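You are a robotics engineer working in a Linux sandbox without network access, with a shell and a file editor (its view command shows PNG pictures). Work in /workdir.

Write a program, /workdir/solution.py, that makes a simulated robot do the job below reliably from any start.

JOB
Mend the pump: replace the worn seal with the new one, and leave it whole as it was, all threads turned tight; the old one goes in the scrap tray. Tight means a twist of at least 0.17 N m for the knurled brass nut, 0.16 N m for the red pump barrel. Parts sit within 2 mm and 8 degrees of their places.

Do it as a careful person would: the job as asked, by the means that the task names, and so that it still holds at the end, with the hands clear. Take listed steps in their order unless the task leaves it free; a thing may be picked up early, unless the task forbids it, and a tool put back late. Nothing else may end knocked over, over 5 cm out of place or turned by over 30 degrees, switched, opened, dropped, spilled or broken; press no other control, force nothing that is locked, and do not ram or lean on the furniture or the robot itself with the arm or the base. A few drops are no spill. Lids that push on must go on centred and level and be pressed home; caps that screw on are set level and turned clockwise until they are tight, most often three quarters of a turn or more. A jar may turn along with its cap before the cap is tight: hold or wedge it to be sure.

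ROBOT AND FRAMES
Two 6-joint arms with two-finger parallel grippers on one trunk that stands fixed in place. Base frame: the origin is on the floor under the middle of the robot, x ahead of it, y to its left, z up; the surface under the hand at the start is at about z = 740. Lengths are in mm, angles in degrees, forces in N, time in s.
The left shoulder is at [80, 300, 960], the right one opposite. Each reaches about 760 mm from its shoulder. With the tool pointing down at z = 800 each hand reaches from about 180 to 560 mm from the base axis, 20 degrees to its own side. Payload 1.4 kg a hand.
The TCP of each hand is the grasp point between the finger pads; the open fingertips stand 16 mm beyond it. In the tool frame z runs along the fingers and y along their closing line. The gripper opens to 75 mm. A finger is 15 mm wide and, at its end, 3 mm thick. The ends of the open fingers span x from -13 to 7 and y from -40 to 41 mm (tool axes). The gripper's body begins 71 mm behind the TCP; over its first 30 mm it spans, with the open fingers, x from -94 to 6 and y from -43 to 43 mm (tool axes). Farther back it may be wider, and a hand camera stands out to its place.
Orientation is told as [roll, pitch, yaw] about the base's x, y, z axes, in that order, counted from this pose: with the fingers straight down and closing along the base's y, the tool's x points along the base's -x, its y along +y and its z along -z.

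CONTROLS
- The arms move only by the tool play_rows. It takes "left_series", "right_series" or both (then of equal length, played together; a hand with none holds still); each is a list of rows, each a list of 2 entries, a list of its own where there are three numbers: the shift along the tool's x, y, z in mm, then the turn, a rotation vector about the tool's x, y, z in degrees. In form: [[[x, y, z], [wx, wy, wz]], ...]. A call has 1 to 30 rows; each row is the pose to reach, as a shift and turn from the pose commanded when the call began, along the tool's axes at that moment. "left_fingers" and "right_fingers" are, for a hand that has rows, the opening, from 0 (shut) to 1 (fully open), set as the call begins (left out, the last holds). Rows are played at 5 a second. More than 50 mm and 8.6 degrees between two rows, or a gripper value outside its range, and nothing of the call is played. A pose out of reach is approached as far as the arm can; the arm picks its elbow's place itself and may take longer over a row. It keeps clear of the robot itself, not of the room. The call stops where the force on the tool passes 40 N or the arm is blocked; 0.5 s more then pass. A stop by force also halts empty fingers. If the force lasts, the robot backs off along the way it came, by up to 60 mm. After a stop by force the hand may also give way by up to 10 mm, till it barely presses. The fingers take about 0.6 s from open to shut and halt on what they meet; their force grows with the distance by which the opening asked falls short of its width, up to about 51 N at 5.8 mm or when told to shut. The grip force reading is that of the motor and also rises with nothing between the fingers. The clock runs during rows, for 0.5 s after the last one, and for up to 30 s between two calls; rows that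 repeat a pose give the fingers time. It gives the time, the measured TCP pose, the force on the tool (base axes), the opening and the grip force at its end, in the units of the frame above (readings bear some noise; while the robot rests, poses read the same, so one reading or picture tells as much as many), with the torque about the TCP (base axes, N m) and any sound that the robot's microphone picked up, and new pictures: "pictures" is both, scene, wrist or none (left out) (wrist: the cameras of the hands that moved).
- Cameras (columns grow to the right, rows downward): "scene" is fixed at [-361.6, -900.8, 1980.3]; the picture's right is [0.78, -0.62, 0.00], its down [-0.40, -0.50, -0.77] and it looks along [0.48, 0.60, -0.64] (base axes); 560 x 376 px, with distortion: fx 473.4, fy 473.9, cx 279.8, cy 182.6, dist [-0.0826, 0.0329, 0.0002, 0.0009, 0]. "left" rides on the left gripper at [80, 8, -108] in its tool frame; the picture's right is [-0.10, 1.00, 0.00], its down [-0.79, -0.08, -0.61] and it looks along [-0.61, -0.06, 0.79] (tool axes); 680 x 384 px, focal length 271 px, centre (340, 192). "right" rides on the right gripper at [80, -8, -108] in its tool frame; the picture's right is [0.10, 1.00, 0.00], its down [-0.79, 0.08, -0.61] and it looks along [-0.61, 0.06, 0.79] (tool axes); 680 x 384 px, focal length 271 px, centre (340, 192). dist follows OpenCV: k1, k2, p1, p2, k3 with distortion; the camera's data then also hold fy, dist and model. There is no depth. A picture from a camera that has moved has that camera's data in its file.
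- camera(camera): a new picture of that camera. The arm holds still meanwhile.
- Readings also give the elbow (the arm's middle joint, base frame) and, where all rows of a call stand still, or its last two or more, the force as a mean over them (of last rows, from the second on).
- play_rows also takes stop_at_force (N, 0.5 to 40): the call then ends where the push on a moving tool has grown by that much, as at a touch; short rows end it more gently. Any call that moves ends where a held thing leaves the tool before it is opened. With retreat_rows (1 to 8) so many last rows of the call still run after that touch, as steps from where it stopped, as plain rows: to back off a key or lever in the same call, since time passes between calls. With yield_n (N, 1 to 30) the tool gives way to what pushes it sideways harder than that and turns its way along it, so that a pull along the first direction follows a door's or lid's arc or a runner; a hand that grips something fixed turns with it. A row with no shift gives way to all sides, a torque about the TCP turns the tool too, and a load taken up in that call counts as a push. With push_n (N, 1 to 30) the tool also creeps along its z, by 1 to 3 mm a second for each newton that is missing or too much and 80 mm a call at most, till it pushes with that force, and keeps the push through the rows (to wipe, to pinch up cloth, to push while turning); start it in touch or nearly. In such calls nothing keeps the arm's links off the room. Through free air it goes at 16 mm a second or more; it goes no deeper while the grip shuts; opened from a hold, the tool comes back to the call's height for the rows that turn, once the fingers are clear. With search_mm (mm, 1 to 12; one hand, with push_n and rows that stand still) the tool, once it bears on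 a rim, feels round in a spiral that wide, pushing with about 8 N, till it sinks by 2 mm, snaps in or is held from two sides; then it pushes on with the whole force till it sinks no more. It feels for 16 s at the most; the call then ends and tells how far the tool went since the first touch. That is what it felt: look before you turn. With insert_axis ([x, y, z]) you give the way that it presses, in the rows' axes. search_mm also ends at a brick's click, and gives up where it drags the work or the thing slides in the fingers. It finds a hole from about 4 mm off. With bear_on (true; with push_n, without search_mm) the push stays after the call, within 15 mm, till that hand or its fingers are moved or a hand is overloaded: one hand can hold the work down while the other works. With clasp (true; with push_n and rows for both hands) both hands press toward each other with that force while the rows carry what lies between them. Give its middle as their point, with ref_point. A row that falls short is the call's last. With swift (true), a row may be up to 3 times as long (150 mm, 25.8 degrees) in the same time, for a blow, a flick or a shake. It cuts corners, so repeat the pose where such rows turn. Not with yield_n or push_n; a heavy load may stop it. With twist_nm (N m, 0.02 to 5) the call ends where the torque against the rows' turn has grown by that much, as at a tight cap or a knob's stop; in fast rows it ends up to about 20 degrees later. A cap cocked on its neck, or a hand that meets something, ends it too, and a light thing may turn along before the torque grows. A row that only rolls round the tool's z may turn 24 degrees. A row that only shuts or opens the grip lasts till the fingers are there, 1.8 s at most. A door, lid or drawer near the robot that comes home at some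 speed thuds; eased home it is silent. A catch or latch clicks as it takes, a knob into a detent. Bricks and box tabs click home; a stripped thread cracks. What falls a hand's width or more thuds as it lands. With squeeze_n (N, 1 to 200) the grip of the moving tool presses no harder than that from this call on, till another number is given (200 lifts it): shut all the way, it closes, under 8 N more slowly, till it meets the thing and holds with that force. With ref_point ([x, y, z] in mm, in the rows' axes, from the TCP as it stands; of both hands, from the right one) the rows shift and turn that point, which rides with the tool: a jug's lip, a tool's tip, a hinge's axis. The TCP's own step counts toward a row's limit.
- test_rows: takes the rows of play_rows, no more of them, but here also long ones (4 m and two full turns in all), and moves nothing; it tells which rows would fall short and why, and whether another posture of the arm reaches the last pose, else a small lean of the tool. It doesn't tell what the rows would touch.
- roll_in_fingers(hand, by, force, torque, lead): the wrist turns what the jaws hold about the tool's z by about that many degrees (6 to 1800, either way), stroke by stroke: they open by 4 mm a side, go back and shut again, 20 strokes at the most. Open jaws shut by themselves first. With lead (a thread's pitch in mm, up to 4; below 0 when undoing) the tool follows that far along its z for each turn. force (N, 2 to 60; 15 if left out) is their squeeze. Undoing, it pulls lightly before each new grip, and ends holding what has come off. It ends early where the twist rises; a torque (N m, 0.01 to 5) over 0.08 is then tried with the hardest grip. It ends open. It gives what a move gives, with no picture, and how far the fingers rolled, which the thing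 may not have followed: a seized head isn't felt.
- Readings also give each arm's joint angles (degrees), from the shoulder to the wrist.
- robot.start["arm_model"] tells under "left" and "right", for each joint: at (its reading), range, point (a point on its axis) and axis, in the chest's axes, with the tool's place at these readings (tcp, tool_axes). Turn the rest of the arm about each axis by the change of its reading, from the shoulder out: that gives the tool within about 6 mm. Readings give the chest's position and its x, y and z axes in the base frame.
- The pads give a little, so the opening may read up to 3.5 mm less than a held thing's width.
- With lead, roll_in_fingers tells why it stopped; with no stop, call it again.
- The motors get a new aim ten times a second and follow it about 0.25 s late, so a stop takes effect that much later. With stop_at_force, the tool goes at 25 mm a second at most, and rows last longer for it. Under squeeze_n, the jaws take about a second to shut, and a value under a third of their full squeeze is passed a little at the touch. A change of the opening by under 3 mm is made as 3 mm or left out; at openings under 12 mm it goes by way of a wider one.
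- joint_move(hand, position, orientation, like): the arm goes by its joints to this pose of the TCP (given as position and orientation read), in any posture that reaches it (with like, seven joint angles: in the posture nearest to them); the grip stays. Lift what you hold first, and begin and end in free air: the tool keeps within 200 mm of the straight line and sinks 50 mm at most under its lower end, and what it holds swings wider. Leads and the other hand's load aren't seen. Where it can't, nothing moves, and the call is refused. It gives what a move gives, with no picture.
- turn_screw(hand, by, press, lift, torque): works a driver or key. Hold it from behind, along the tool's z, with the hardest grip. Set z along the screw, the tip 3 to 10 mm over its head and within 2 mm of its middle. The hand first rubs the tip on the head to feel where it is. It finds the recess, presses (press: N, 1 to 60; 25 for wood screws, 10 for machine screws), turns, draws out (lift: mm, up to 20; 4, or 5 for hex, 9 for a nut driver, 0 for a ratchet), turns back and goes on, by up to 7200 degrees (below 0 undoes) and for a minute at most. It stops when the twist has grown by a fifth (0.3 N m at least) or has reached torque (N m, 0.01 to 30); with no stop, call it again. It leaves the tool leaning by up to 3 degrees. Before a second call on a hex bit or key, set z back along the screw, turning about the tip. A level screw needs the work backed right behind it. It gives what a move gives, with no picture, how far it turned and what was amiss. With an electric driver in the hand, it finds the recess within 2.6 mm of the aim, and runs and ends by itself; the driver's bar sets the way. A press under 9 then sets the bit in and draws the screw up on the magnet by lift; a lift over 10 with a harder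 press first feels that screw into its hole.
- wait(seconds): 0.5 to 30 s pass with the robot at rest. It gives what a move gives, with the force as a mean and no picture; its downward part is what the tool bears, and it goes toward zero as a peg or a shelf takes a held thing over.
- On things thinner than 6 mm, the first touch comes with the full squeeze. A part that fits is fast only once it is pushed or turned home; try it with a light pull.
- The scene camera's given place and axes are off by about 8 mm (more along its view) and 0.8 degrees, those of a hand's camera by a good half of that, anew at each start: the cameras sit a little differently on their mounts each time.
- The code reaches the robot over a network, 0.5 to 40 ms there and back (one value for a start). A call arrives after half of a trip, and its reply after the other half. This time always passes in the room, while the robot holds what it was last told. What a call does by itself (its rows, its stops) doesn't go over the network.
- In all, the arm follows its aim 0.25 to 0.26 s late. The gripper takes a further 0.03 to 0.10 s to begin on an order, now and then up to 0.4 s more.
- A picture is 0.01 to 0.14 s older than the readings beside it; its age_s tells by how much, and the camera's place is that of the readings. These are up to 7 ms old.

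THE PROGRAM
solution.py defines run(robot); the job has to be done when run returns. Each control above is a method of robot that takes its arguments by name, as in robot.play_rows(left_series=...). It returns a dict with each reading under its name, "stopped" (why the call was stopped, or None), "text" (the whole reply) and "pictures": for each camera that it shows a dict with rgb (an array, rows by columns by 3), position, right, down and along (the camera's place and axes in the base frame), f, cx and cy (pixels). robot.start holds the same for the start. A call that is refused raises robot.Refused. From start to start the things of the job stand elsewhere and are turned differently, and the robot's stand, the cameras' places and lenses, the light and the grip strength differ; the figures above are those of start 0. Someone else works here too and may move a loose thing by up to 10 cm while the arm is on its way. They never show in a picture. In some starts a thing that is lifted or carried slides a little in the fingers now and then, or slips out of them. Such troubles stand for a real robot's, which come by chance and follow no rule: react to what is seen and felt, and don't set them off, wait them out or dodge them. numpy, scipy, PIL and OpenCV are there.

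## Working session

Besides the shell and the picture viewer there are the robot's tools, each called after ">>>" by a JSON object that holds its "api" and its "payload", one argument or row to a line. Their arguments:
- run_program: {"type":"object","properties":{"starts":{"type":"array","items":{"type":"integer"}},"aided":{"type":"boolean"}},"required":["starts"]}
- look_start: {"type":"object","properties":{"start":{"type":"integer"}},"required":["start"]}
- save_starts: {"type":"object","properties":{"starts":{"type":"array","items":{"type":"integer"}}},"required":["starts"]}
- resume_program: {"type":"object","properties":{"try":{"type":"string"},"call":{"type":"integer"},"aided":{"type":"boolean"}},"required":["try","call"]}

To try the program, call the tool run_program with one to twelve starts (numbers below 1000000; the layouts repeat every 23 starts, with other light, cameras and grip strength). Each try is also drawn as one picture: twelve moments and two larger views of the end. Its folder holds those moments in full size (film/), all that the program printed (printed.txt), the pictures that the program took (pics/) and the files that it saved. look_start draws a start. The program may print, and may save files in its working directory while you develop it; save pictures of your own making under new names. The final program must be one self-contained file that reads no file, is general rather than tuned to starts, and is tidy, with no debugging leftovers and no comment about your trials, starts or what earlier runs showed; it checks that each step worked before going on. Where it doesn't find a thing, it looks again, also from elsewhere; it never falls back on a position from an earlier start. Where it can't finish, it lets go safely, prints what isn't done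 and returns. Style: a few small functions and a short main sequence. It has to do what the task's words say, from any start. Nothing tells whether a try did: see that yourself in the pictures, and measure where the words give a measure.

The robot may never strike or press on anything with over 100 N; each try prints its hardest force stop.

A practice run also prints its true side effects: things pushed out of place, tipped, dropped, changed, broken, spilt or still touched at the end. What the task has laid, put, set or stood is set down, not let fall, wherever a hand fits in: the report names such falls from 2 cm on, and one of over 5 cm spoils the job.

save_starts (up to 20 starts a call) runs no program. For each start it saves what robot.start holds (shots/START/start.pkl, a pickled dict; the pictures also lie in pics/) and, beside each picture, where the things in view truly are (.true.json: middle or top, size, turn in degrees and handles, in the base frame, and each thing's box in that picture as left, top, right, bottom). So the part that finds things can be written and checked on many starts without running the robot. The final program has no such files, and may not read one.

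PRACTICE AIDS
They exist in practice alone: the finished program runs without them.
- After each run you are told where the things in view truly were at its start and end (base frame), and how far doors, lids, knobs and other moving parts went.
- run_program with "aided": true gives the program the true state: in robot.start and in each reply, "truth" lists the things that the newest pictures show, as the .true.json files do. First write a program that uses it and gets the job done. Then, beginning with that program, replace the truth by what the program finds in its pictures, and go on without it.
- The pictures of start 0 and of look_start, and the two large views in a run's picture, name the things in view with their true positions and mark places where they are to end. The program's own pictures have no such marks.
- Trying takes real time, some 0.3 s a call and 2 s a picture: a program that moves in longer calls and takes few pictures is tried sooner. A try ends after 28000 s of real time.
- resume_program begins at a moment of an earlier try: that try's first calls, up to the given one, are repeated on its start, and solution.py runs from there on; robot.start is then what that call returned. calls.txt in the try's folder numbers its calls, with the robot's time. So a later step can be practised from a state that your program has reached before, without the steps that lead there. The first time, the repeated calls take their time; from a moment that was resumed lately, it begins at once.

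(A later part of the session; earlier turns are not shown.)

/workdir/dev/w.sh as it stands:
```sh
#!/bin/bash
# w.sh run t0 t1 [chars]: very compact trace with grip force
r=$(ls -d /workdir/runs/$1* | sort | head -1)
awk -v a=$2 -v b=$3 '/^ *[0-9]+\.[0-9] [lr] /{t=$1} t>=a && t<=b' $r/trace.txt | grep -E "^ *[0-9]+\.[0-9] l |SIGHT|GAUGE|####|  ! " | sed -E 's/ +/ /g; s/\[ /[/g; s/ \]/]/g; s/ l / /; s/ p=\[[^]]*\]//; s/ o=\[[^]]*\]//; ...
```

>>> {"api": "run_program", "payload": {
  "starts": [8,10,12,13,14,15,17,18,20,21],
  "aided": true
}}

```text
start 8: the program ran to its end; ended at 1163 s after 716 calls; force stops 0; side effects: none; picture: runs/045_start8/film.png
truly, at the start (base frame, mm): new seal middle [468.0, 2.0, 745.0], turned 102.0 degrees; red pump barrel middle [477.0, 155.0, 854.0], turned -90.0 degrees; scrap top [552.0, -31.0, 744.0], turned 8.0 degrees; front orange clip middle [432.0, -383.0, 776.0], turned to 80.0 degrees (shut 0.0, open 80.0); brush wheel middle [437.0, -240.0, 756.0], turned -75.0 degrees; blue cleaner tub middle [461.0, -375.0, 764.0], turned -90.0 degrees; back orange clip middle [512.0, -383.0, 776.0], turned to 80.0 degrees (shut 0.0, open 80.0); brush wheel middle [517.0, -250.0, 756.0], turned -84.0 degrees; paddle wheel middle [512.0, -185.0, 756.0], turned -100.0 degrees; black handle middle [470.0, -130.0, 751.0], turned -86.0 degrees; yellow sponge middle [437.0, -500.0, 767.0], turned -76.0 degrees; clear cleaner lid middle [517.0, -565.0, 758.0], turned -87.0 degrees; leaflet middle [726.0, -375.0, 873.0], turned -90.0 degrees; scrap tray middle [552.0, -31.0, 751.0], turned 8.0 degrees; leaflet middle [789.0, 98.0, 873.0], turned -87.0 degrees
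truly, at the end (base frame, mm): red pump barrel middle [477.0, 155.0, 854.0], turned -20.0 degrees; worn seal middle [550.0, -35.0, 749.0], turned -115.0 degrees; scrap top [552.0, -31.0, 744.0], turned 8.0 degrees; front orange clip middle [432.0, -383.0, 776.0], turned to 80.0 degrees (shut 0.0, open 80.0); blue cleaner tub middle [461.0, -375.0, 764.0], turned -90.0 degrees; brush wheel middle [437.0, -240.0, 756.0], turned -75.0 degrees; yellow sponge middle [437.0, -500.0, 767.0], turned -76.0 degrees; back orange clip middle [512.0, -383.0, 776.0], turned to 80.0 degrees (shut 0.0, open 80.0); brush wheel middle [517.0, -250.0, 756.0], turned -84.0 degrees; paddle wheel middle [512.0, -185.0, 756.0], turned -100.0 degrees; black handle middle [470.0, -130.0, 751.0], turned -86.0 degrees; clear cleaner lid middle [517.0, -565.0, 758.0], turned -87.0 degrees; sixteen tooth sprocket middle [351.0, -694.0, 777.0], turned -119.0 degrees; thirteen tooth sprocket middle [445.0, -702.0, 777.0], turned -112.0 degrees; leaflet middle [726.0, -375.0, 873.0], turned -90.0 degrees
truly, parts that move: front orange clip turns from 0 (shut) to 80 (open) degrees: 80 at the start, 80 to 80 on the way, 80 at the end; back orange clip turns from 0 (shut) to 80 (open) degrees: 80 at the start, 80 to 80 on the way, 80 at the end
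Setback: the new seal slipped from the fingers
The pump is mended.
real 1689 cpu 45 pics 241 last screw_down barrel

start 10: the program ran to its end; ended at 784 s after 507 calls; force stops 0; side effects: none; picture: runs/045_start10/film.png
truly, at the start (base frame, mm): new seal middle [495.0, -21.0, 745.0], turned -29.0 degrees; red pump barrel middle [477.0, 105.0, 854.0], turned -90.0 degrees; scrap top [315.0, -16.0, 744.0], turned 153.0 degrees; brush wheel middle [437.0, -290.0, 756.0], turned -75.0 degrees; brush wheel middle [517.0, -300.0, 756.0], turned -84.0 degrees; front orange clip middle [432.0, -433.0, 776.0], turned to 80.0 degrees (shut 0.0, open 80.0); paddle wheel middle [512.0, -235.0, 756.0], turned -100.0 degrees; black handle middle [470.0, -180.0, 751.0], turned -86.0 degrees; blue cleaner tub middle [461.0, -425.0, 764.0], turned -90.0 degrees; back orange clip middle [512.0, -433.0, 776.0], turned to 80.0 degrees (shut 0.0, open 80.0); yellow sponge middle [437.0, -550.0, 767.0], turned -76.0 degrees; scrap tray middle [315.0, -16.0, 751.0], turned 153.0 degrees; leaflet middle [726.0, -425.0, 873.0], turned -90.0 degrees; clear cleaner lid middle [517.0, -615.0, 758.0], turned -87.0 degrees; leaflet middle [755.0, 90.0, 873.0], turned -82.0 degrees
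truly, at the end (base frame, mm): new seal middle [286.0, 243.0, 745.0], turned -31.0 degrees; white spreader middle [324.0, 179.0, 748.0], turned -171.0 degrees; knurled brass nut middle [303.0, 113.0, 744.0], turned -78.0 degrees; red pump barrel middle [394.0, 354.0, 804.0], turned -6.0 degrees; worn seal middle [309.0, -26.0, 749.0], turned -136.0 degrees; scrap top [311.0, -19.0, 744.0], turned 153.0 degrees; front orange clip middle [432.0, -433.0, 776.0], turned to 80.0 degrees (shut 0.0, open 80.0); brush wheel middle [437.0, -290.0, 756.0], turned -75.0 degrees; blue cleaner tub middle [461.0, -425.0, 764.0], turned -90.0 degrees; back orange clip middle [512.0, -433.0, 776.0], turned to 80.0 degrees (shut 0.0, open 80.0); brush wheel middle [517.0, -300.0, 756.0], turned -84.0 degrees; yellow sponge middle [437.0, -550.0, 767.0], turned -76.0 degrees; paddle wheel middle [512.0, -235.0, 756.0], turned -100.0 degrees; black handle middle [470.0, -180.0, 751.0], turned -86.0 degrees; scrap tray middle [311.0, -19.0, 751.0], turned 153.0 degrees; clear cleaner lid middle [517.0, -615.0, 758.0], turned -87.0 degrees
truly, parts that move: front orange clip turns from 0 (shut) to 80 (open) degrees: 80 at the start, 80 to 80 on the way, 80 at the end; back orange clip turns from 0 (shut) to 80 (open) degrees: 80 at the start, 80 to 80 on the way, 80 at the end
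Setback: the new seal slipped from the fingers
Stopped: the new seal cannot be taken. Not done: put on the new seal, put on the spreader, put on the nut, put on the barrel
real 929 cpu 24 pics 148 last put_on new seal

start 12: the program ran to its end; ended at 828 s after 554 calls; force stops 0; side effects: none; picture: runs/045_start12/film.png
truly, at the start (base frame, mm): new seal middle [343.0, 26.0, 745.0], turned 102.0 degrees; red pump barrel middle [477.0, 105.0, 854.0], turned -90.0 degrees; scrap top [451.0, -69.0, 744.0], turned -146.0 degrees; brush wheel middle [437.0, -290.0, 756.0], turned -75.0 degrees; front orange clip middle [432.0, -433.0, 776.0], turned to 80.0 degrees (shut 0.0, open 80.0); brush wheel middle [517.0, -300.0, 756.0], turned -84.0 degrees; paddle wheel middle [512.0, -235.0, 756.0], turned -100.0 degrees; blue cleaner tub middle [461.0, -425.0, 764.0], turned -90.0 degrees; black handle middle [470.0, -180.0, 751.0], turned -86.0 degrees; back orange clip middle [512.0, -433.0, 776.0], turned to 80.0 degrees (shut 0.0, open 80.0); scrap tray middle [451.0, -69.0, 751.0], turned -146.0 degrees; leaflet middle [667.0, 221.0, 873.0], turned -79.0 degrees; yellow sponge middle [437.0, -550.0, 767.0], turned -76.0 degrees; leaflet middle [726.0, -425.0, 873.0], turned -90.0 degrees; clear cleaner lid middle [517.0, -615.0, 758.0], turned -87.0 degrees
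truly, at the end (base frame, mm): new seal middle [596.0, 44.0, 752.0], turned -152.0 degrees; white spreader middle [321.0, 178.0, 748.0], turned -171.0 degrees; knurled brass nut middle [302.0, 112.0, 744.0], turned -94.0 degrees; red pump barrel middle [394.0, 357.0, 804.0], turned -7.0 degrees; worn seal middle [449.0, -76.0, 749.0], turned -128.0 degrees; scrap top [451.0, -69.0, 744.0], turned -146.0 degrees; front orange clip middle [432.0, -433.0, 776.0], turned to 80.0 degrees (shut 0.0, open 80.0); brush wheel middle [437.0, -290.0, 756.0], turned -75.0 degrees; blue cleaner tub middle [461.0, -425.0, 764.0], turned -90.0 degrees; back orange clip middle [512.0, -433.0, 776.0], turned to 80.0 degrees (shut 0.0, open 80.0); brush wheel middle [517.0, -300.0, 756.0], turned -84.0 degrees; yellow sponge middle [437.0, -550.0, 767.0], turned -76.0 degrees; paddle wheel middle [512.0, -235.0, 756.0], turned -100.0 degrees; black handle middle [470.0, -180.0, 751.0], turned -86.0 degrees; scrap tray middle [451.0, -69.0, 751.0], turned -146.0 degrees; clear cleaner lid middle [517.0, -615.0, 758.0], turned -87.0 degrees
truly, parts that move: front orange clip turns from 0 (shut) to 80 (open) degrees: 80 at the start, 80 to 80 on the way, 80 at the end; back orange clip turns from 0 (shut) to 80 (open) degrees: 80 at the start, 80 to 80 on the way, 80 at the end
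Setback: the new seal slipped from the fingers
Setback: the new seal slipped from the fingers
Stopped: the new seal cannot be taken. Not done: put on the new seal, put on the spreader, put on the nut, put on the barrel
real 1031 cpu 36 pics 198 last put_on new seal

start 13: the program ran to its end; ended at 636 s after 401 calls; force stops 0; side effects: none; picture: runs/045_start13/film.png
truly, at the start (base frame, mm): new seal middle [490.0, -38.0, 745.0], turned 125.0 degrees; red pump barrel middle [477.0, 105.0, 854.0], turned -90.0 degrees; scrap top [388.0, -1.0, 744.0], turned 57.0 degrees; brush wheel middle [437.0, -290.0, 756.0], turned -75.0 degrees; front orange clip middle [432.0, -433.0, 776.0], turned to 80.0 degrees (shut 0.0, open 80.0); brush wheel middle [517.0, -300.0, 756.0], turned -84.0 degrees; paddle wheel middle [512.0, -235.0, 756.0], turned -100.0 degrees; blue cleaner tub middle [461.0, -425.0, 764.0], turned -90.0 degrees; black handle middle [470.0, -180.0, 751.0], turned -86.0 degrees; back orange clip middle [512.0, -433.0, 776.0], turned to 80.0 degrees (shut 0.0, open 80.0); leaflet middle [657.0, 212.0, 873.0], turned -94.0 degrees; yellow sponge middle [437.0, -550.0, 767.0], turned -76.0 degrees; scrap tray middle [388.0, -1.0, 751.0], turned 57.0 degrees; leaflet middle [726.0, -425.0, 873.0], turned -90.0 degrees; clear cleaner lid middle [517.0, -615.0, 758.0], turned -87.0 degrees
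truly, at the end (base frame, mm): new seal middle [476.0, 105.0, 860.0], turned 159.0 degrees; white spreader middle [318.0, 190.0, 748.0], turned -94.0 degrees; knurled brass nut middle [298.0, 115.0, 744.0], turned -93.0 degrees; red pump barrel middle [393.0, 354.0, 804.0], turned -6.0 degrees; worn seal middle [411.0, -9.0, 749.0], turned -128.0 degrees; scrap top [388.0, -2.0, 744.0], turned 57.0 degrees; front orange clip middle [432.0, -433.0, 776.0], turned to 80.0 degrees (shut 0.0, open 80.0); brush wheel middle [437.0, -290.0, 756.0], turned -75.0 degrees; blue cleaner tub middle [461.0, -425.0, 764.0], turned -90.0 degrees; back orange clip middle [512.0, -433.0, 776.0], turned to 80.0 degrees (shut 0.0, open 80.0); brush wheel middle [517.0, -300.0, 756.0], turned -84.0 degrees; black handle middle [470.0, -180.0, 751.0], turned -86.0 degrees; paddle wheel middle [512.0, -235.0, 756.0], turned -100.0 degrees; yellow sponge middle [437.0, -550.0, 767.0], turned -76.0 degrees; scrap tray middle [388.0, -2.0, 751.0], turned 57.0 degrees; leaflet middle [657.0, 212.0, 873.0], turned -94.0 degrees
truly, parts that move: front orange clip turns from 0 (shut) to 80 (open) degrees: 80 at the start, 80 to 80 on the way, 80 at the end; back orange clip turns from 0 (shut) to 80 (open) degrees: 80 at the start, 80 to 80 on the way, 80 at the end
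Setback: the worn seal clings to the spreader
Stopped: the spreader cannot be taken. Not done: put on the spreader, put on the nut, put on the barrel
real 769 cpu 22 pics 122 last put_on spreader

start 14: the program ran to its end; ended at 1578 s after 1062 calls; force stops 0; side effects: none; picture: runs/045_start14/film.png
truly, at the start (base frame, mm): new seal middle [350.0, 142.0, 745.0], turned -89.0 degrees; red pump barrel middle [477.0, 105.0, 854.0], turned -90.0 degrees; scrap top [472.0, -49.0, 744.0], turned 148.0 degrees; brush wheel middle [437.0, -290.0, 756.0], turned -75.0 degrees; front orange clip middle [432.0, -433.0, 776.0], turned to 80.0 degrees (shut 0.0, open 80.0); brush wheel middle [517.0, -300.0, 756.0], turned -84.0 degrees; paddle wheel middle [512.0, -235.0, 756.0], turned -100.0 degrees; black handle middle [470.0, -180.0, 751.0], turned -86.0 degrees; blue cleaner tub middle [461.0, -425.0, 764.0], turned -90.0 degrees; back orange clip middle [512.0, -433.0, 776.0], turned to 80.0 degrees (shut 0.0, open 80.0); yellow sponge middle [437.0, -550.0, 767.0], turned -76.0 degrees; scrap tray middle [472.0, -49.0, 751.0], turned 148.0 degrees; leaflet middle [726.0, -425.0, 873.0], turned -90.0 degrees; leaflet middle [681.0, 93.0, 873.0], turned -96.0 degrees; clear cleaner lid middle [517.0, -615.0, 758.0], turned -87.0 degrees
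truly, at the end (base frame, mm): red pump barrel middle [477.0, 105.0, 854.0], turned -23.0 degrees; worn seal middle [478.0, -61.0, 749.0], turned -126.0 degrees; scrap top [472.0, -51.0, 744.0], turned 148.0 degrees; front orange clip middle [432.0, -433.0, 776.0], turned to 80.0 degrees (shut 0.0, open 80.0); brush wheel middle [437.0, -290.0, 756.0], turned -75.0 degrees; blue cleaner tub middle [461.0, -425.0, 764.0], turned -90.0 degrees; back orange clip middle [512.0, -433.0, 776.0], turned to 80.0 degrees (shut 0.0, open 80.0); brush wheel middle [517.0, -300.0, 756.0], turned -84.0 degrees; paddle wheel middle [512.0, -235.0, 756.0], turned -100.0 degrees; black handle middle [470.0, -180.0, 751.0], turned -86.0 degrees; yellow sponge middle [437.0, -550.0, 767.0], turned -76.0 degrees; scrap tray middle [472.0, -51.0, 751.0], turned 148.0 degrees; clear cleaner lid middle [517.0, -615.0, 758.0], turned -87.0 degrees; leaflet middle [726.0, -425.0, 873.0], turned -90.0 degrees
truly, parts that move: front orange clip turns from 0 (shut) to 80 (open) degrees: 80 at the start, 80 to 80 on the way, 80 at the end; back orange clip turns from 0 (shut) to 80 (open) degrees: 80 at the start, 80 to 80 on the way, 80 at the end
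Setback: the new seal slipped from the fingers
Setback: the new seal slipped from the fingers
Setback: the new seal slipped from the fingers
The pump is mended.
real 2432 cpu 65 pics 389 last screw_down barrel

start 15: the program ran to its end; ended at 1079 s after 642 calls; force stops 0; side effects: none; picture: runs/045_start15/film.png
truly, at the start (base frame, mm): new seal middle [349.0, -19.0, 745.0], turned 148.0 degrees; red pump barrel middle [477.0, 105.0, 854.0], turned -90.0 degrees; scrap top [525.0, -35.0, 744.0], turned -60.0 degrees; brush wheel middle [437.0, -290.0, 756.0], turned -75.0 degrees; front orange clip middle [432.0, -433.0, 776.0], turned to 80.0 degrees (shut 0.0, open 80.0); brush wheel middle [517.0, -300.0, 756.0], turned -84.0 degrees; paddle wheel middle [512.0, -235.0, 756.0], turned -100.0 degrees; black handle middle [470.0, -180.0, 751.0], turned -86.0 degrees; blue cleaner tub middle [461.0, -425.0, 764.0], turned -90.0 degrees; back orange clip middle [512.0, -433.0, 776.0], turned to 80.0 degrees (shut 0.0, open 80.0); yellow sponge middle [437.0, -550.0, 767.0], turned -76.0 degrees; scrap tray middle [525.0, -35.0, 751.0], turned -60.0 degrees; leaflet middle [726.0, -425.0, 873.0], turned -90.0 degrees; clear cleaner lid middle [517.0, -615.0, 758.0], turned -87.0 degrees; leaflet middle [748.0, 44.0, 873.0], turned -104.0 degrees
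truly, at the end (base frame, mm): red pump barrel middle [477.0, 105.0, 854.0], turned -21.0 degrees; worn seal middle [530.0, -44.0, 749.0], turned -103.0 degrees; scrap top [525.0, -35.0, 744.0], turned -60.0 degrees; front orange clip middle [432.0, -433.0, 776.0], turned to 80.0 degrees (shut 0.0, open 80.0); brush wheel middle [437.0, -290.0, 756.0], turned -75.0 degrees; blue cleaner tub middle [461.0, -425.0, 764.0], turned -90.0 degrees; back orange clip middle [512.0, -433.0, 776.0], turned to 80.0 degrees (shut 0.0, open 80.0); brush wheel middle [517.0, -300.0, 756.0], turned -84.0 degrees; yellow sponge middle [437.0, -550.0, 767.0], turned -76.0 degrees; paddle wheel middle [512.0, -235.0, 756.0], turned -100.0 degrees; black handle middle [470.0, -180.0, 751.0], turned -86.0 degrees; clear cleaner lid middle [517.0, -615.0, 758.0], turned -87.0 degrees; leaflet middle [726.0, -425.0, 873.0], turned -90.0 degrees; scrap tray middle [525.0, -35.0, 751.0], turned -60.0 degrees
truly, parts that move: front orange clip turns from 0 (shut) to 80 (open) degrees: 80 at the start, 80 to 80 on the way, 80 at the end; back orange clip turns from 0 (shut) to 80 (open) degrees: 80 at the start, 80 to 80 on the way, 80 at the end
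The pump is mended.
real 1491 cpu 38 pics 202 last screw_down barrel

start 17: the program ran to its end; ended at 1212 s after 726 calls; force stops 0; side effects: none; picture: runs/045_start17/film.png
truly, at the start (base frame, mm): new seal middle [455.0, -77.0, 745.0], turned -33.0 degrees; red pump barrel middle [477.0, 105.0, 854.0], turned -90.0 degrees; scrap top [358.0, -103.0, 744.0], turned 180.0 degrees; brush wheel middle [437.0, -290.0, 756.0], turned -75.0 degrees; brush wheel middle [517.0, -300.0, 756.0], turned -84.0 degrees; front orange clip middle [432.0, -433.0, 776.0], turned to 80.0 degrees (shut 0.0, open 80.0); paddle wheel middle [512.0, -235.0, 756.0], turned -100.0 degrees; black handle middle [470.0, -180.0, 751.0], turned -86.0 degrees; blue cleaner tub middle [461.0, -425.0, 764.0], turned -90.0 degrees; back orange clip middle [512.0, -433.0, 776.0], turned to 80.0 degrees (shut 0.0, open 80.0); scrap tray middle [358.0, -103.0, 751.0], turned 180.0 degrees; yellow sponge middle [437.0, -550.0, 767.0], turned -76.0 degrees; leaflet middle [654.0, 175.0, 873.0], turned -91.0 degrees; leaflet middle [726.0, -425.0, 873.0], turned -90.0 degrees; clear cleaner lid middle [517.0, -615.0, 758.0], turned -87.0 degrees
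truly, at the end (base frame, mm): red pump barrel middle [477.0, 105.0, 854.0], turned -23.0 degrees; worn seal middle [356.0, -109.0, 749.0], turned -138.0 degrees; scrap top [358.0, -103.0, 744.0], turned 180.0 degrees; front orange clip middle [432.0, -433.0, 776.0], turned to 80.0 degrees (shut 0.0, open 80.0); brush wheel middle [437.0, -290.0, 756.0], turned -75.0 degrees; blue cleaner tub middle [461.0, -425.0, 764.0], turned -90.0 degrees; back orange clip middle [512.0, -433.0, 776.0], turned to 80.0 degrees (shut 0.0, open 80.0); brush wheel middle [517.0, -300.0, 756.0], turned -84.0 degrees; paddle wheel middle [512.0, -235.0, 756.0], turned -100.0 degrees; black handle middle [470.0, -180.0, 751.0], turned -86.0 degrees; yellow sponge middle [437.0, -550.0, 767.0], turned -76.0 degrees; scrap tray middle [358.0, -103.0, 751.0], turned 180.0 degrees; clear cleaner lid middle [517.0, -615.0, 758.0], turned -87.0 degrees; leaflet middle [654.0, 175.0, 873.0], turned -91.0 degrees; leaflet middle [726.0, -425.0, 873.0], turned -90.0 degrees; sixteen tooth sprocket middle [351.0, -744.0, 777.0], turned -119.0 degrees
truly, parts that move: front orange clip turns from 0 (shut) to 80 (open) degrees: 80 at the start, 80 to 80 on the way, 80 at the end; back orange clip turns from 0 (shut) to 80 (open) degrees: 80 at the start, 80 to 80 on the way, 80 at the end
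Setback: the pump is not seen
The pump is mended.
real 1750 cpu 43 pics 231 last screw_down barrel

start 18: the program ran to its end; ended at 1239 s after 731 calls; force stops 0; side effects: none; picture: runs/045_start18/film.png
truly, at the start (base frame, mm): new seal middle [484.0, -45.0, 745.0], turned 37.0 degrees; red pump barrel middle [477.0, 105.0, 854.0], turned -90.0 degrees; scrap top [561.0, 148.0, 744.0], turned -161.0 degrees; brush wheel middle [437.0, -290.0, 756.0], turned -75.0 degrees; brush wheel middle [517.0, -300.0, 756.0], turned -84.0 degrees; front orange clip middle [432.0, -433.0, 776.0], turned to 80.0 degrees (shut 0.0, open 80.0); paddle wheel middle [512.0, -235.0, 756.0], turned -100.0 degrees; blue cleaner tub middle [461.0, -425.0, 764.0], turned -90.0 degrees; black handle middle [470.0, -180.0, 751.0], turned -86.0 degrees; back orange clip middle [512.0, -433.0, 776.0], turned to 80.0 degrees (shut 0.0, open 80.0); scrap tray middle [561.0, 148.0, 751.0], turned -161.0 degrees; yellow sponge middle [437.0, -550.0, 767.0], turned -76.0 degrees; leaflet middle [726.0, -425.0, 873.0], turned -90.0 degrees; clear cleaner lid middle [517.0, -615.0, 758.0], turned -87.0 degrees; leaflet middle [757.0, 62.0, 873.0], turned -99.0 degrees
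truly, at the end (base frame, mm): red pump barrel middle [477.0, 105.0, 854.0], turned -21.0 degrees; worn seal middle [566.0, 146.0, 749.0], turned -88.0 degrees; scrap top [561.0, 148.0, 744.0], turned -161.0 degrees; front orange clip middle [432.0, -433.0, 776.0], turned to 80.0 degrees (shut 0.0, open 80.0); brush wheel middle [437.0, -290.0, 756.0], turned -75.0 degrees; blue cleaner tub middle [461.0, -425.0, 764.0], turned -90.0 degrees; back orange clip middle [512.0, -433.0, 776.0], turned to 80.0 degrees (shut 0.0, open 80.0); brush wheel middle [517.0, -300.0, 756.0], turned -84.0 degrees; paddle wheel middle [512.0, -235.0, 756.0], turned -100.0 degrees; yellow sponge middle [437.0, -550.0, 767.0], turned -76.0 degrees; black handle middle [470.0, -180.0, 751.0], turned -86.0 degrees; scrap tray middle [561.0, 148.0, 751.0], turned -161.0 degrees; clear cleaner lid middle [517.0, -615.0, 758.0], turned -87.0 degrees; leaflet middle [726.0, -425.0, 873.0], turned -90.0 degrees
truly, parts that move: front orange clip turns from 0 (shut) to 80 (open) degrees: 80 at the start, 80 to 80 on the way, 80 at the end; back orange clip turns from 0 (shut) to 80 (open) degrees: 80 at the start, 80 to 80 on the way, 80 at the end
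Setback: the pump is not seen
The pump is mended.
real 1814 cpu 43 pics 236 last screw_down barrel

start 20: the program ran to its end; ended at 794 s after 532 calls; force stops 0; side effects: none; picture: runs/045_start20/film.png
truly, at the start (base frame, mm): new seal middle [503.0, 27.0, 745.0], turned -63.0 degrees; red pump barrel middle [477.0, 155.0, 854.0], turned -90.0 degrees; scrap top [419.0, -8.0, 744.0], turned -177.0 degrees; front orange clip middle [432.0, -383.0, 776.0], turned to 80.0 degrees (shut 0.0, open 80.0); brush wheel middle [437.0, -240.0, 756.0], turned -75.0 degrees; blue cleaner tub middle [461.0, -375.0, 764.0], turned -90.0 degrees; back orange clip middle [512.0, -383.0, 776.0], turned to 80.0 degrees (shut 0.0, open 80.0); brush wheel middle [517.0, -250.0, 756.0], turned -84.0 degrees; paddle wheel middle [512.0, -185.0, 756.0], turned -100.0 degrees; black handle middle [470.0, -130.0, 751.0], turned -86.0 degrees; yellow sponge middle [437.0, -500.0, 767.0], turned -76.0 degrees; clear cleaner lid middle [517.0, -565.0, 758.0], turned -87.0 degrees; leaflet middle [711.0, 269.0, 873.0], turned -88.0 degrees; scrap tray middle [419.0, -8.0, 751.0], turned -177.0 degrees; leaflet middle [726.0, -375.0, 873.0], turned -90.0 degrees
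truly, at the end (base frame, mm): new seal middle [438.0, -19.0, 756.0], turned 23.0 degrees; white spreader middle [317.0, 77.0, 748.0], turned -125.0 degrees; knurled brass nut middle [297.0, 157.0, 744.0], turned -79.0 degrees; red pump barrel middle [396.0, 376.0, 804.0], turned -4.0 degrees; worn seal middle [420.0, -11.0, 749.0], turned -126.0 degrees; scrap top [419.0, -8.0, 744.0], turned -177.0 degrees; front orange clip middle [432.0, -383.0, 776.0], turned to 80.0 degrees (shut 0.0, open 80.0); blue cleaner tub middle [461.0, -375.0, 764.0], turned -90.0 degrees; brush wheel middle [437.0, -240.0, 756.0], turned -75.0 degrees; yellow sponge middle [437.0, -500.0, 767.0], turned -76.0 degrees; back orange clip middle [512.0, -383.0, 776.0], turned to 80.0 degrees (shut 0.0, open 80.0); brush wheel middle [517.0, -250.0, 756.0], turned -84.0 degrees; paddle wheel middle [512.0, -185.0, 756.0], turned -100.0 degrees; black handle middle [470.0, -130.0, 751.0], turned -86.0 degrees; clear cleaner lid middle [517.0, -565.0, 758.0], turned -87.0 degrees; sixteen tooth sprocket middle [351.0, -694.0, 777.0], turned -119.0 degrees
truly, parts that move: front orange clip turns from 0 (shut) to 80 (open) degrees: 80 at the start, 80 to 80 on the way, 80 at the end; back orange clip turns from 0 (shut) to 80 (open) degrees: 80 at the start, 80 to 80 on the way, 80 at the end
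Setback: the new seal does not go on
Setback: the new seal slipped from the fingers
Stopped: the new seal is not found. Not done: put on the new seal, put on the spreader, put on the nut, put on the barrel
real 1025 cpu 33 pics 196 last put_on new seal

start 21: the program ran to its end; ended at 480 s after 259 calls; force stops 0; side effects: none; picture: runs/045_start21/film.png
truly, at the start (base frame, mm): new seal middle [355.0, -10.0, 745.0], turned 142.0 degrees; red pump barrel middle [477.0, 105.0, 854.0], turned -90.0 degrees; scrap top [467.0, -73.0, 744.0], turned 40.0 degrees; brush wheel middle [437.0, -290.0, 756.0], turned -75.0 degrees; brush wheel middle [517.0, -300.0, 756.0], turned -84.0 degrees; front orange clip middle [432.0, -433.0, 776.0], turned to 80.0 degrees (shut 0.0, open 80.0); paddle wheel middle [512.0, -235.0, 756.0], turned -100.0 degrees; black handle middle [470.0, -180.0, 751.0], turned -86.0 degrees; blue cleaner tub middle [461.0, -425.0, 764.0], turned -90.0 degrees; back orange clip middle [512.0, -433.0, 776.0], turned to 80.0 degrees (shut 0.0, open 80.0); scrap tray middle [467.0, -73.0, 751.0], turned 40.0 degrees; yellow sponge middle [437.0, -550.0, 767.0], turned -76.0 degrees; leaflet middle [726.0, -425.0, 873.0], turned -90.0 degrees; clear cleaner lid middle [517.0, -615.0, 758.0], turned -87.0 degrees; leaflet middle [752.0, 103.0, 873.0], turned -111.0 degrees
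truly, at the end (base frame, mm): new seal middle [355.0, -10.0, 745.0], turned 142.0 degrees; white spreader middle [477.0, 106.0, 866.0], turned -90.0 degrees; knurled brass nut middle [306.0, 110.0, 744.0], turned -62.0 degrees; red pump barrel middle [392.0, 354.0, 804.0], turned -5.0 degrees; worn seal middle [477.0, 106.0, 860.0], turned -90.0 degrees; scrap top [467.0, -73.0, 744.0], turned 40.0 degrees; front orange clip middle [432.0, -433.0, 776.0], turned to 80.0 degrees (shut 0.0, open 80.0); brush wheel middle [437.0, -290.0, 756.0], turned -75.0 degrees; blue cleaner tub middle [461.0, -425.0, 764.0], turned -90.0 degrees; back orange clip middle [512.0, -433.0, 776.0], turned to 80.0 degrees (shut 0.0, open 80.0); brush wheel middle [517.0, -300.0, 756.0], turned -84.0 degrees; yellow sponge middle [437.0, -550.0, 767.0], turned -76.0 degrees; paddle wheel middle [512.0, -235.0, 756.0], turned -100.0 degrees; black handle middle [470.0, -180.0, 751.0], turned -86.0 degrees; scrap tray middle [467.0, -73.0, 751.0], turned 40.0 degrees; clear cleaner lid middle [517.0, -615.0, 758.0], turned -87.0 degrees
truly, parts that move: front orange clip turns from 0 (shut) to 80 (open) degrees: 80 at the start, 80 to 80 on the way, 80 at the end; back orange clip turns from 0 (shut) to 80 (open) degrees: 80 at the start, 80 to 80 on the way, 80 at the end
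Setback: the pump is not seen
Setback: the pump is not seen
Setback: the pump is not seen
Setback: the pump is not seen
Setback: the pump is not seen
Stopped: the spreader keeps going wrong. Not done: take off the spreader, take off the worn seal, put on the new seal, put on the spreader, put on the nut, put on the barrel
real 561 cpu 13 pics 57 last recover spreader
```

```bash
cd /workdir/dev; for s in 8 10 12 14 20; do echo "== $s"; ./w.sh 045_start$s 0 3000 900000 | tr '|' '\n' | grep -v "^$" | grep -B7 "new seal slipped" | grep -v "^ S \[.*xxx" | sed -E 's/^ ?([0-9]+)\.?[0-9]? /\1 /; s/ \(left hand\): the held thing left the tool//; s/#### Setback.*/\n/' | tr '\n' '|' | sed 's/||/\n/g' | cut -c1-420; done
```

```text
== 8
492 sink F3.2 w25.4 g1 z140.|495 sink F0.6 w25.4 g1 z138.4| S [0.6 -0.3 140.7] T 478, 155, 885 t4|496 relax F-1.6 w25.4 g1 z140.7|498 go F-2.0 w8.8 g0 z160.7| ! heard: thud | stopped in row 4
|
== 10
586 sink F2.0 w25.5 g1 z141.|589 sink F0.4 w25.8 g2 z139.4| S [-0.6 0.0 141.3] T 477, 105, 885 t3|590 relax F0.1 w25.8 g2 z142.4|591 go F-4.0 w25.5 g1 z162.1|594 go F-0.5 w0.0 g41 z159.7| ! stopped in row 1
|
== 12
571 sink F2.7 w25.8 g1 z141.7|574 sink F2.1 w25.8 g1 z139.9| S [-0.4 -0.0 141.6] T 477, 105, 885 t1|575 relax F-1.4 w25.8 g2 z142.2|577 go F0.2 w2.3 g0 z165.5| ! heard: thud | stopped in row 3
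|--|711 relax F-2.5 w25.5 g2 z141.5|713 go F-4.0 w25.5 g2 z166.2|713 go F-2.4 w25.5 g2 z163.3|715 go F-2.4 w25.5 g1 z163.| ! heard: thud | stopped in row 12|719 go F0.2 w0.0 g29 z165.2
|
== 14
591 go F-1.5 w25.8 g2 z163.7|592 go F-3.0 w25.6 g1 z159.7|593 go F0.9 w25.6 g0 z157.5| ! heard: thud | stopped in row 1| S [-1.2 0.9 151.6] T 585, 178, 751 t32|596 go F-1.7 w0.0 g40 z158.6
|--|687 settle F-0.2 w48.4 g0|688 go F1.3 w48.4 g0|689 relax F0.8 w48.4 g0|690 grip F-0.3 w25.6 g0|691 grip F-0.9 w25.6 g0|693 go F0.0 w0.0 g21 z33.6| ! stopped in row 4
|--| S [-0.4 0.1 141.3] T 477, 105, 885 t1|802 sink F5.2 w22.9 g3 z141.3|805 sink F1.4 w22.8 g2 z140.2| S [-0.4 0.1 141.2] T 477, 105, 885 t1|806 relax F0.2 w22.9 g2 z142.1|809 go F-0.5 w0.0 g25 z165.5| ! stopped in row 3
|
== 20
732 sink F1.8 w25.5 g1 z141.1|735 sink F-0.6 w25.2 g1 z140.4| S [-0.5 0.2 141.0] T 477, 155, 885 t1|736 relax F-2.7 w25.5 g2 z141.4|739 go F0.0 w0.0 g0 z165.6| ! heard: thud | stopped in row 3
|
```

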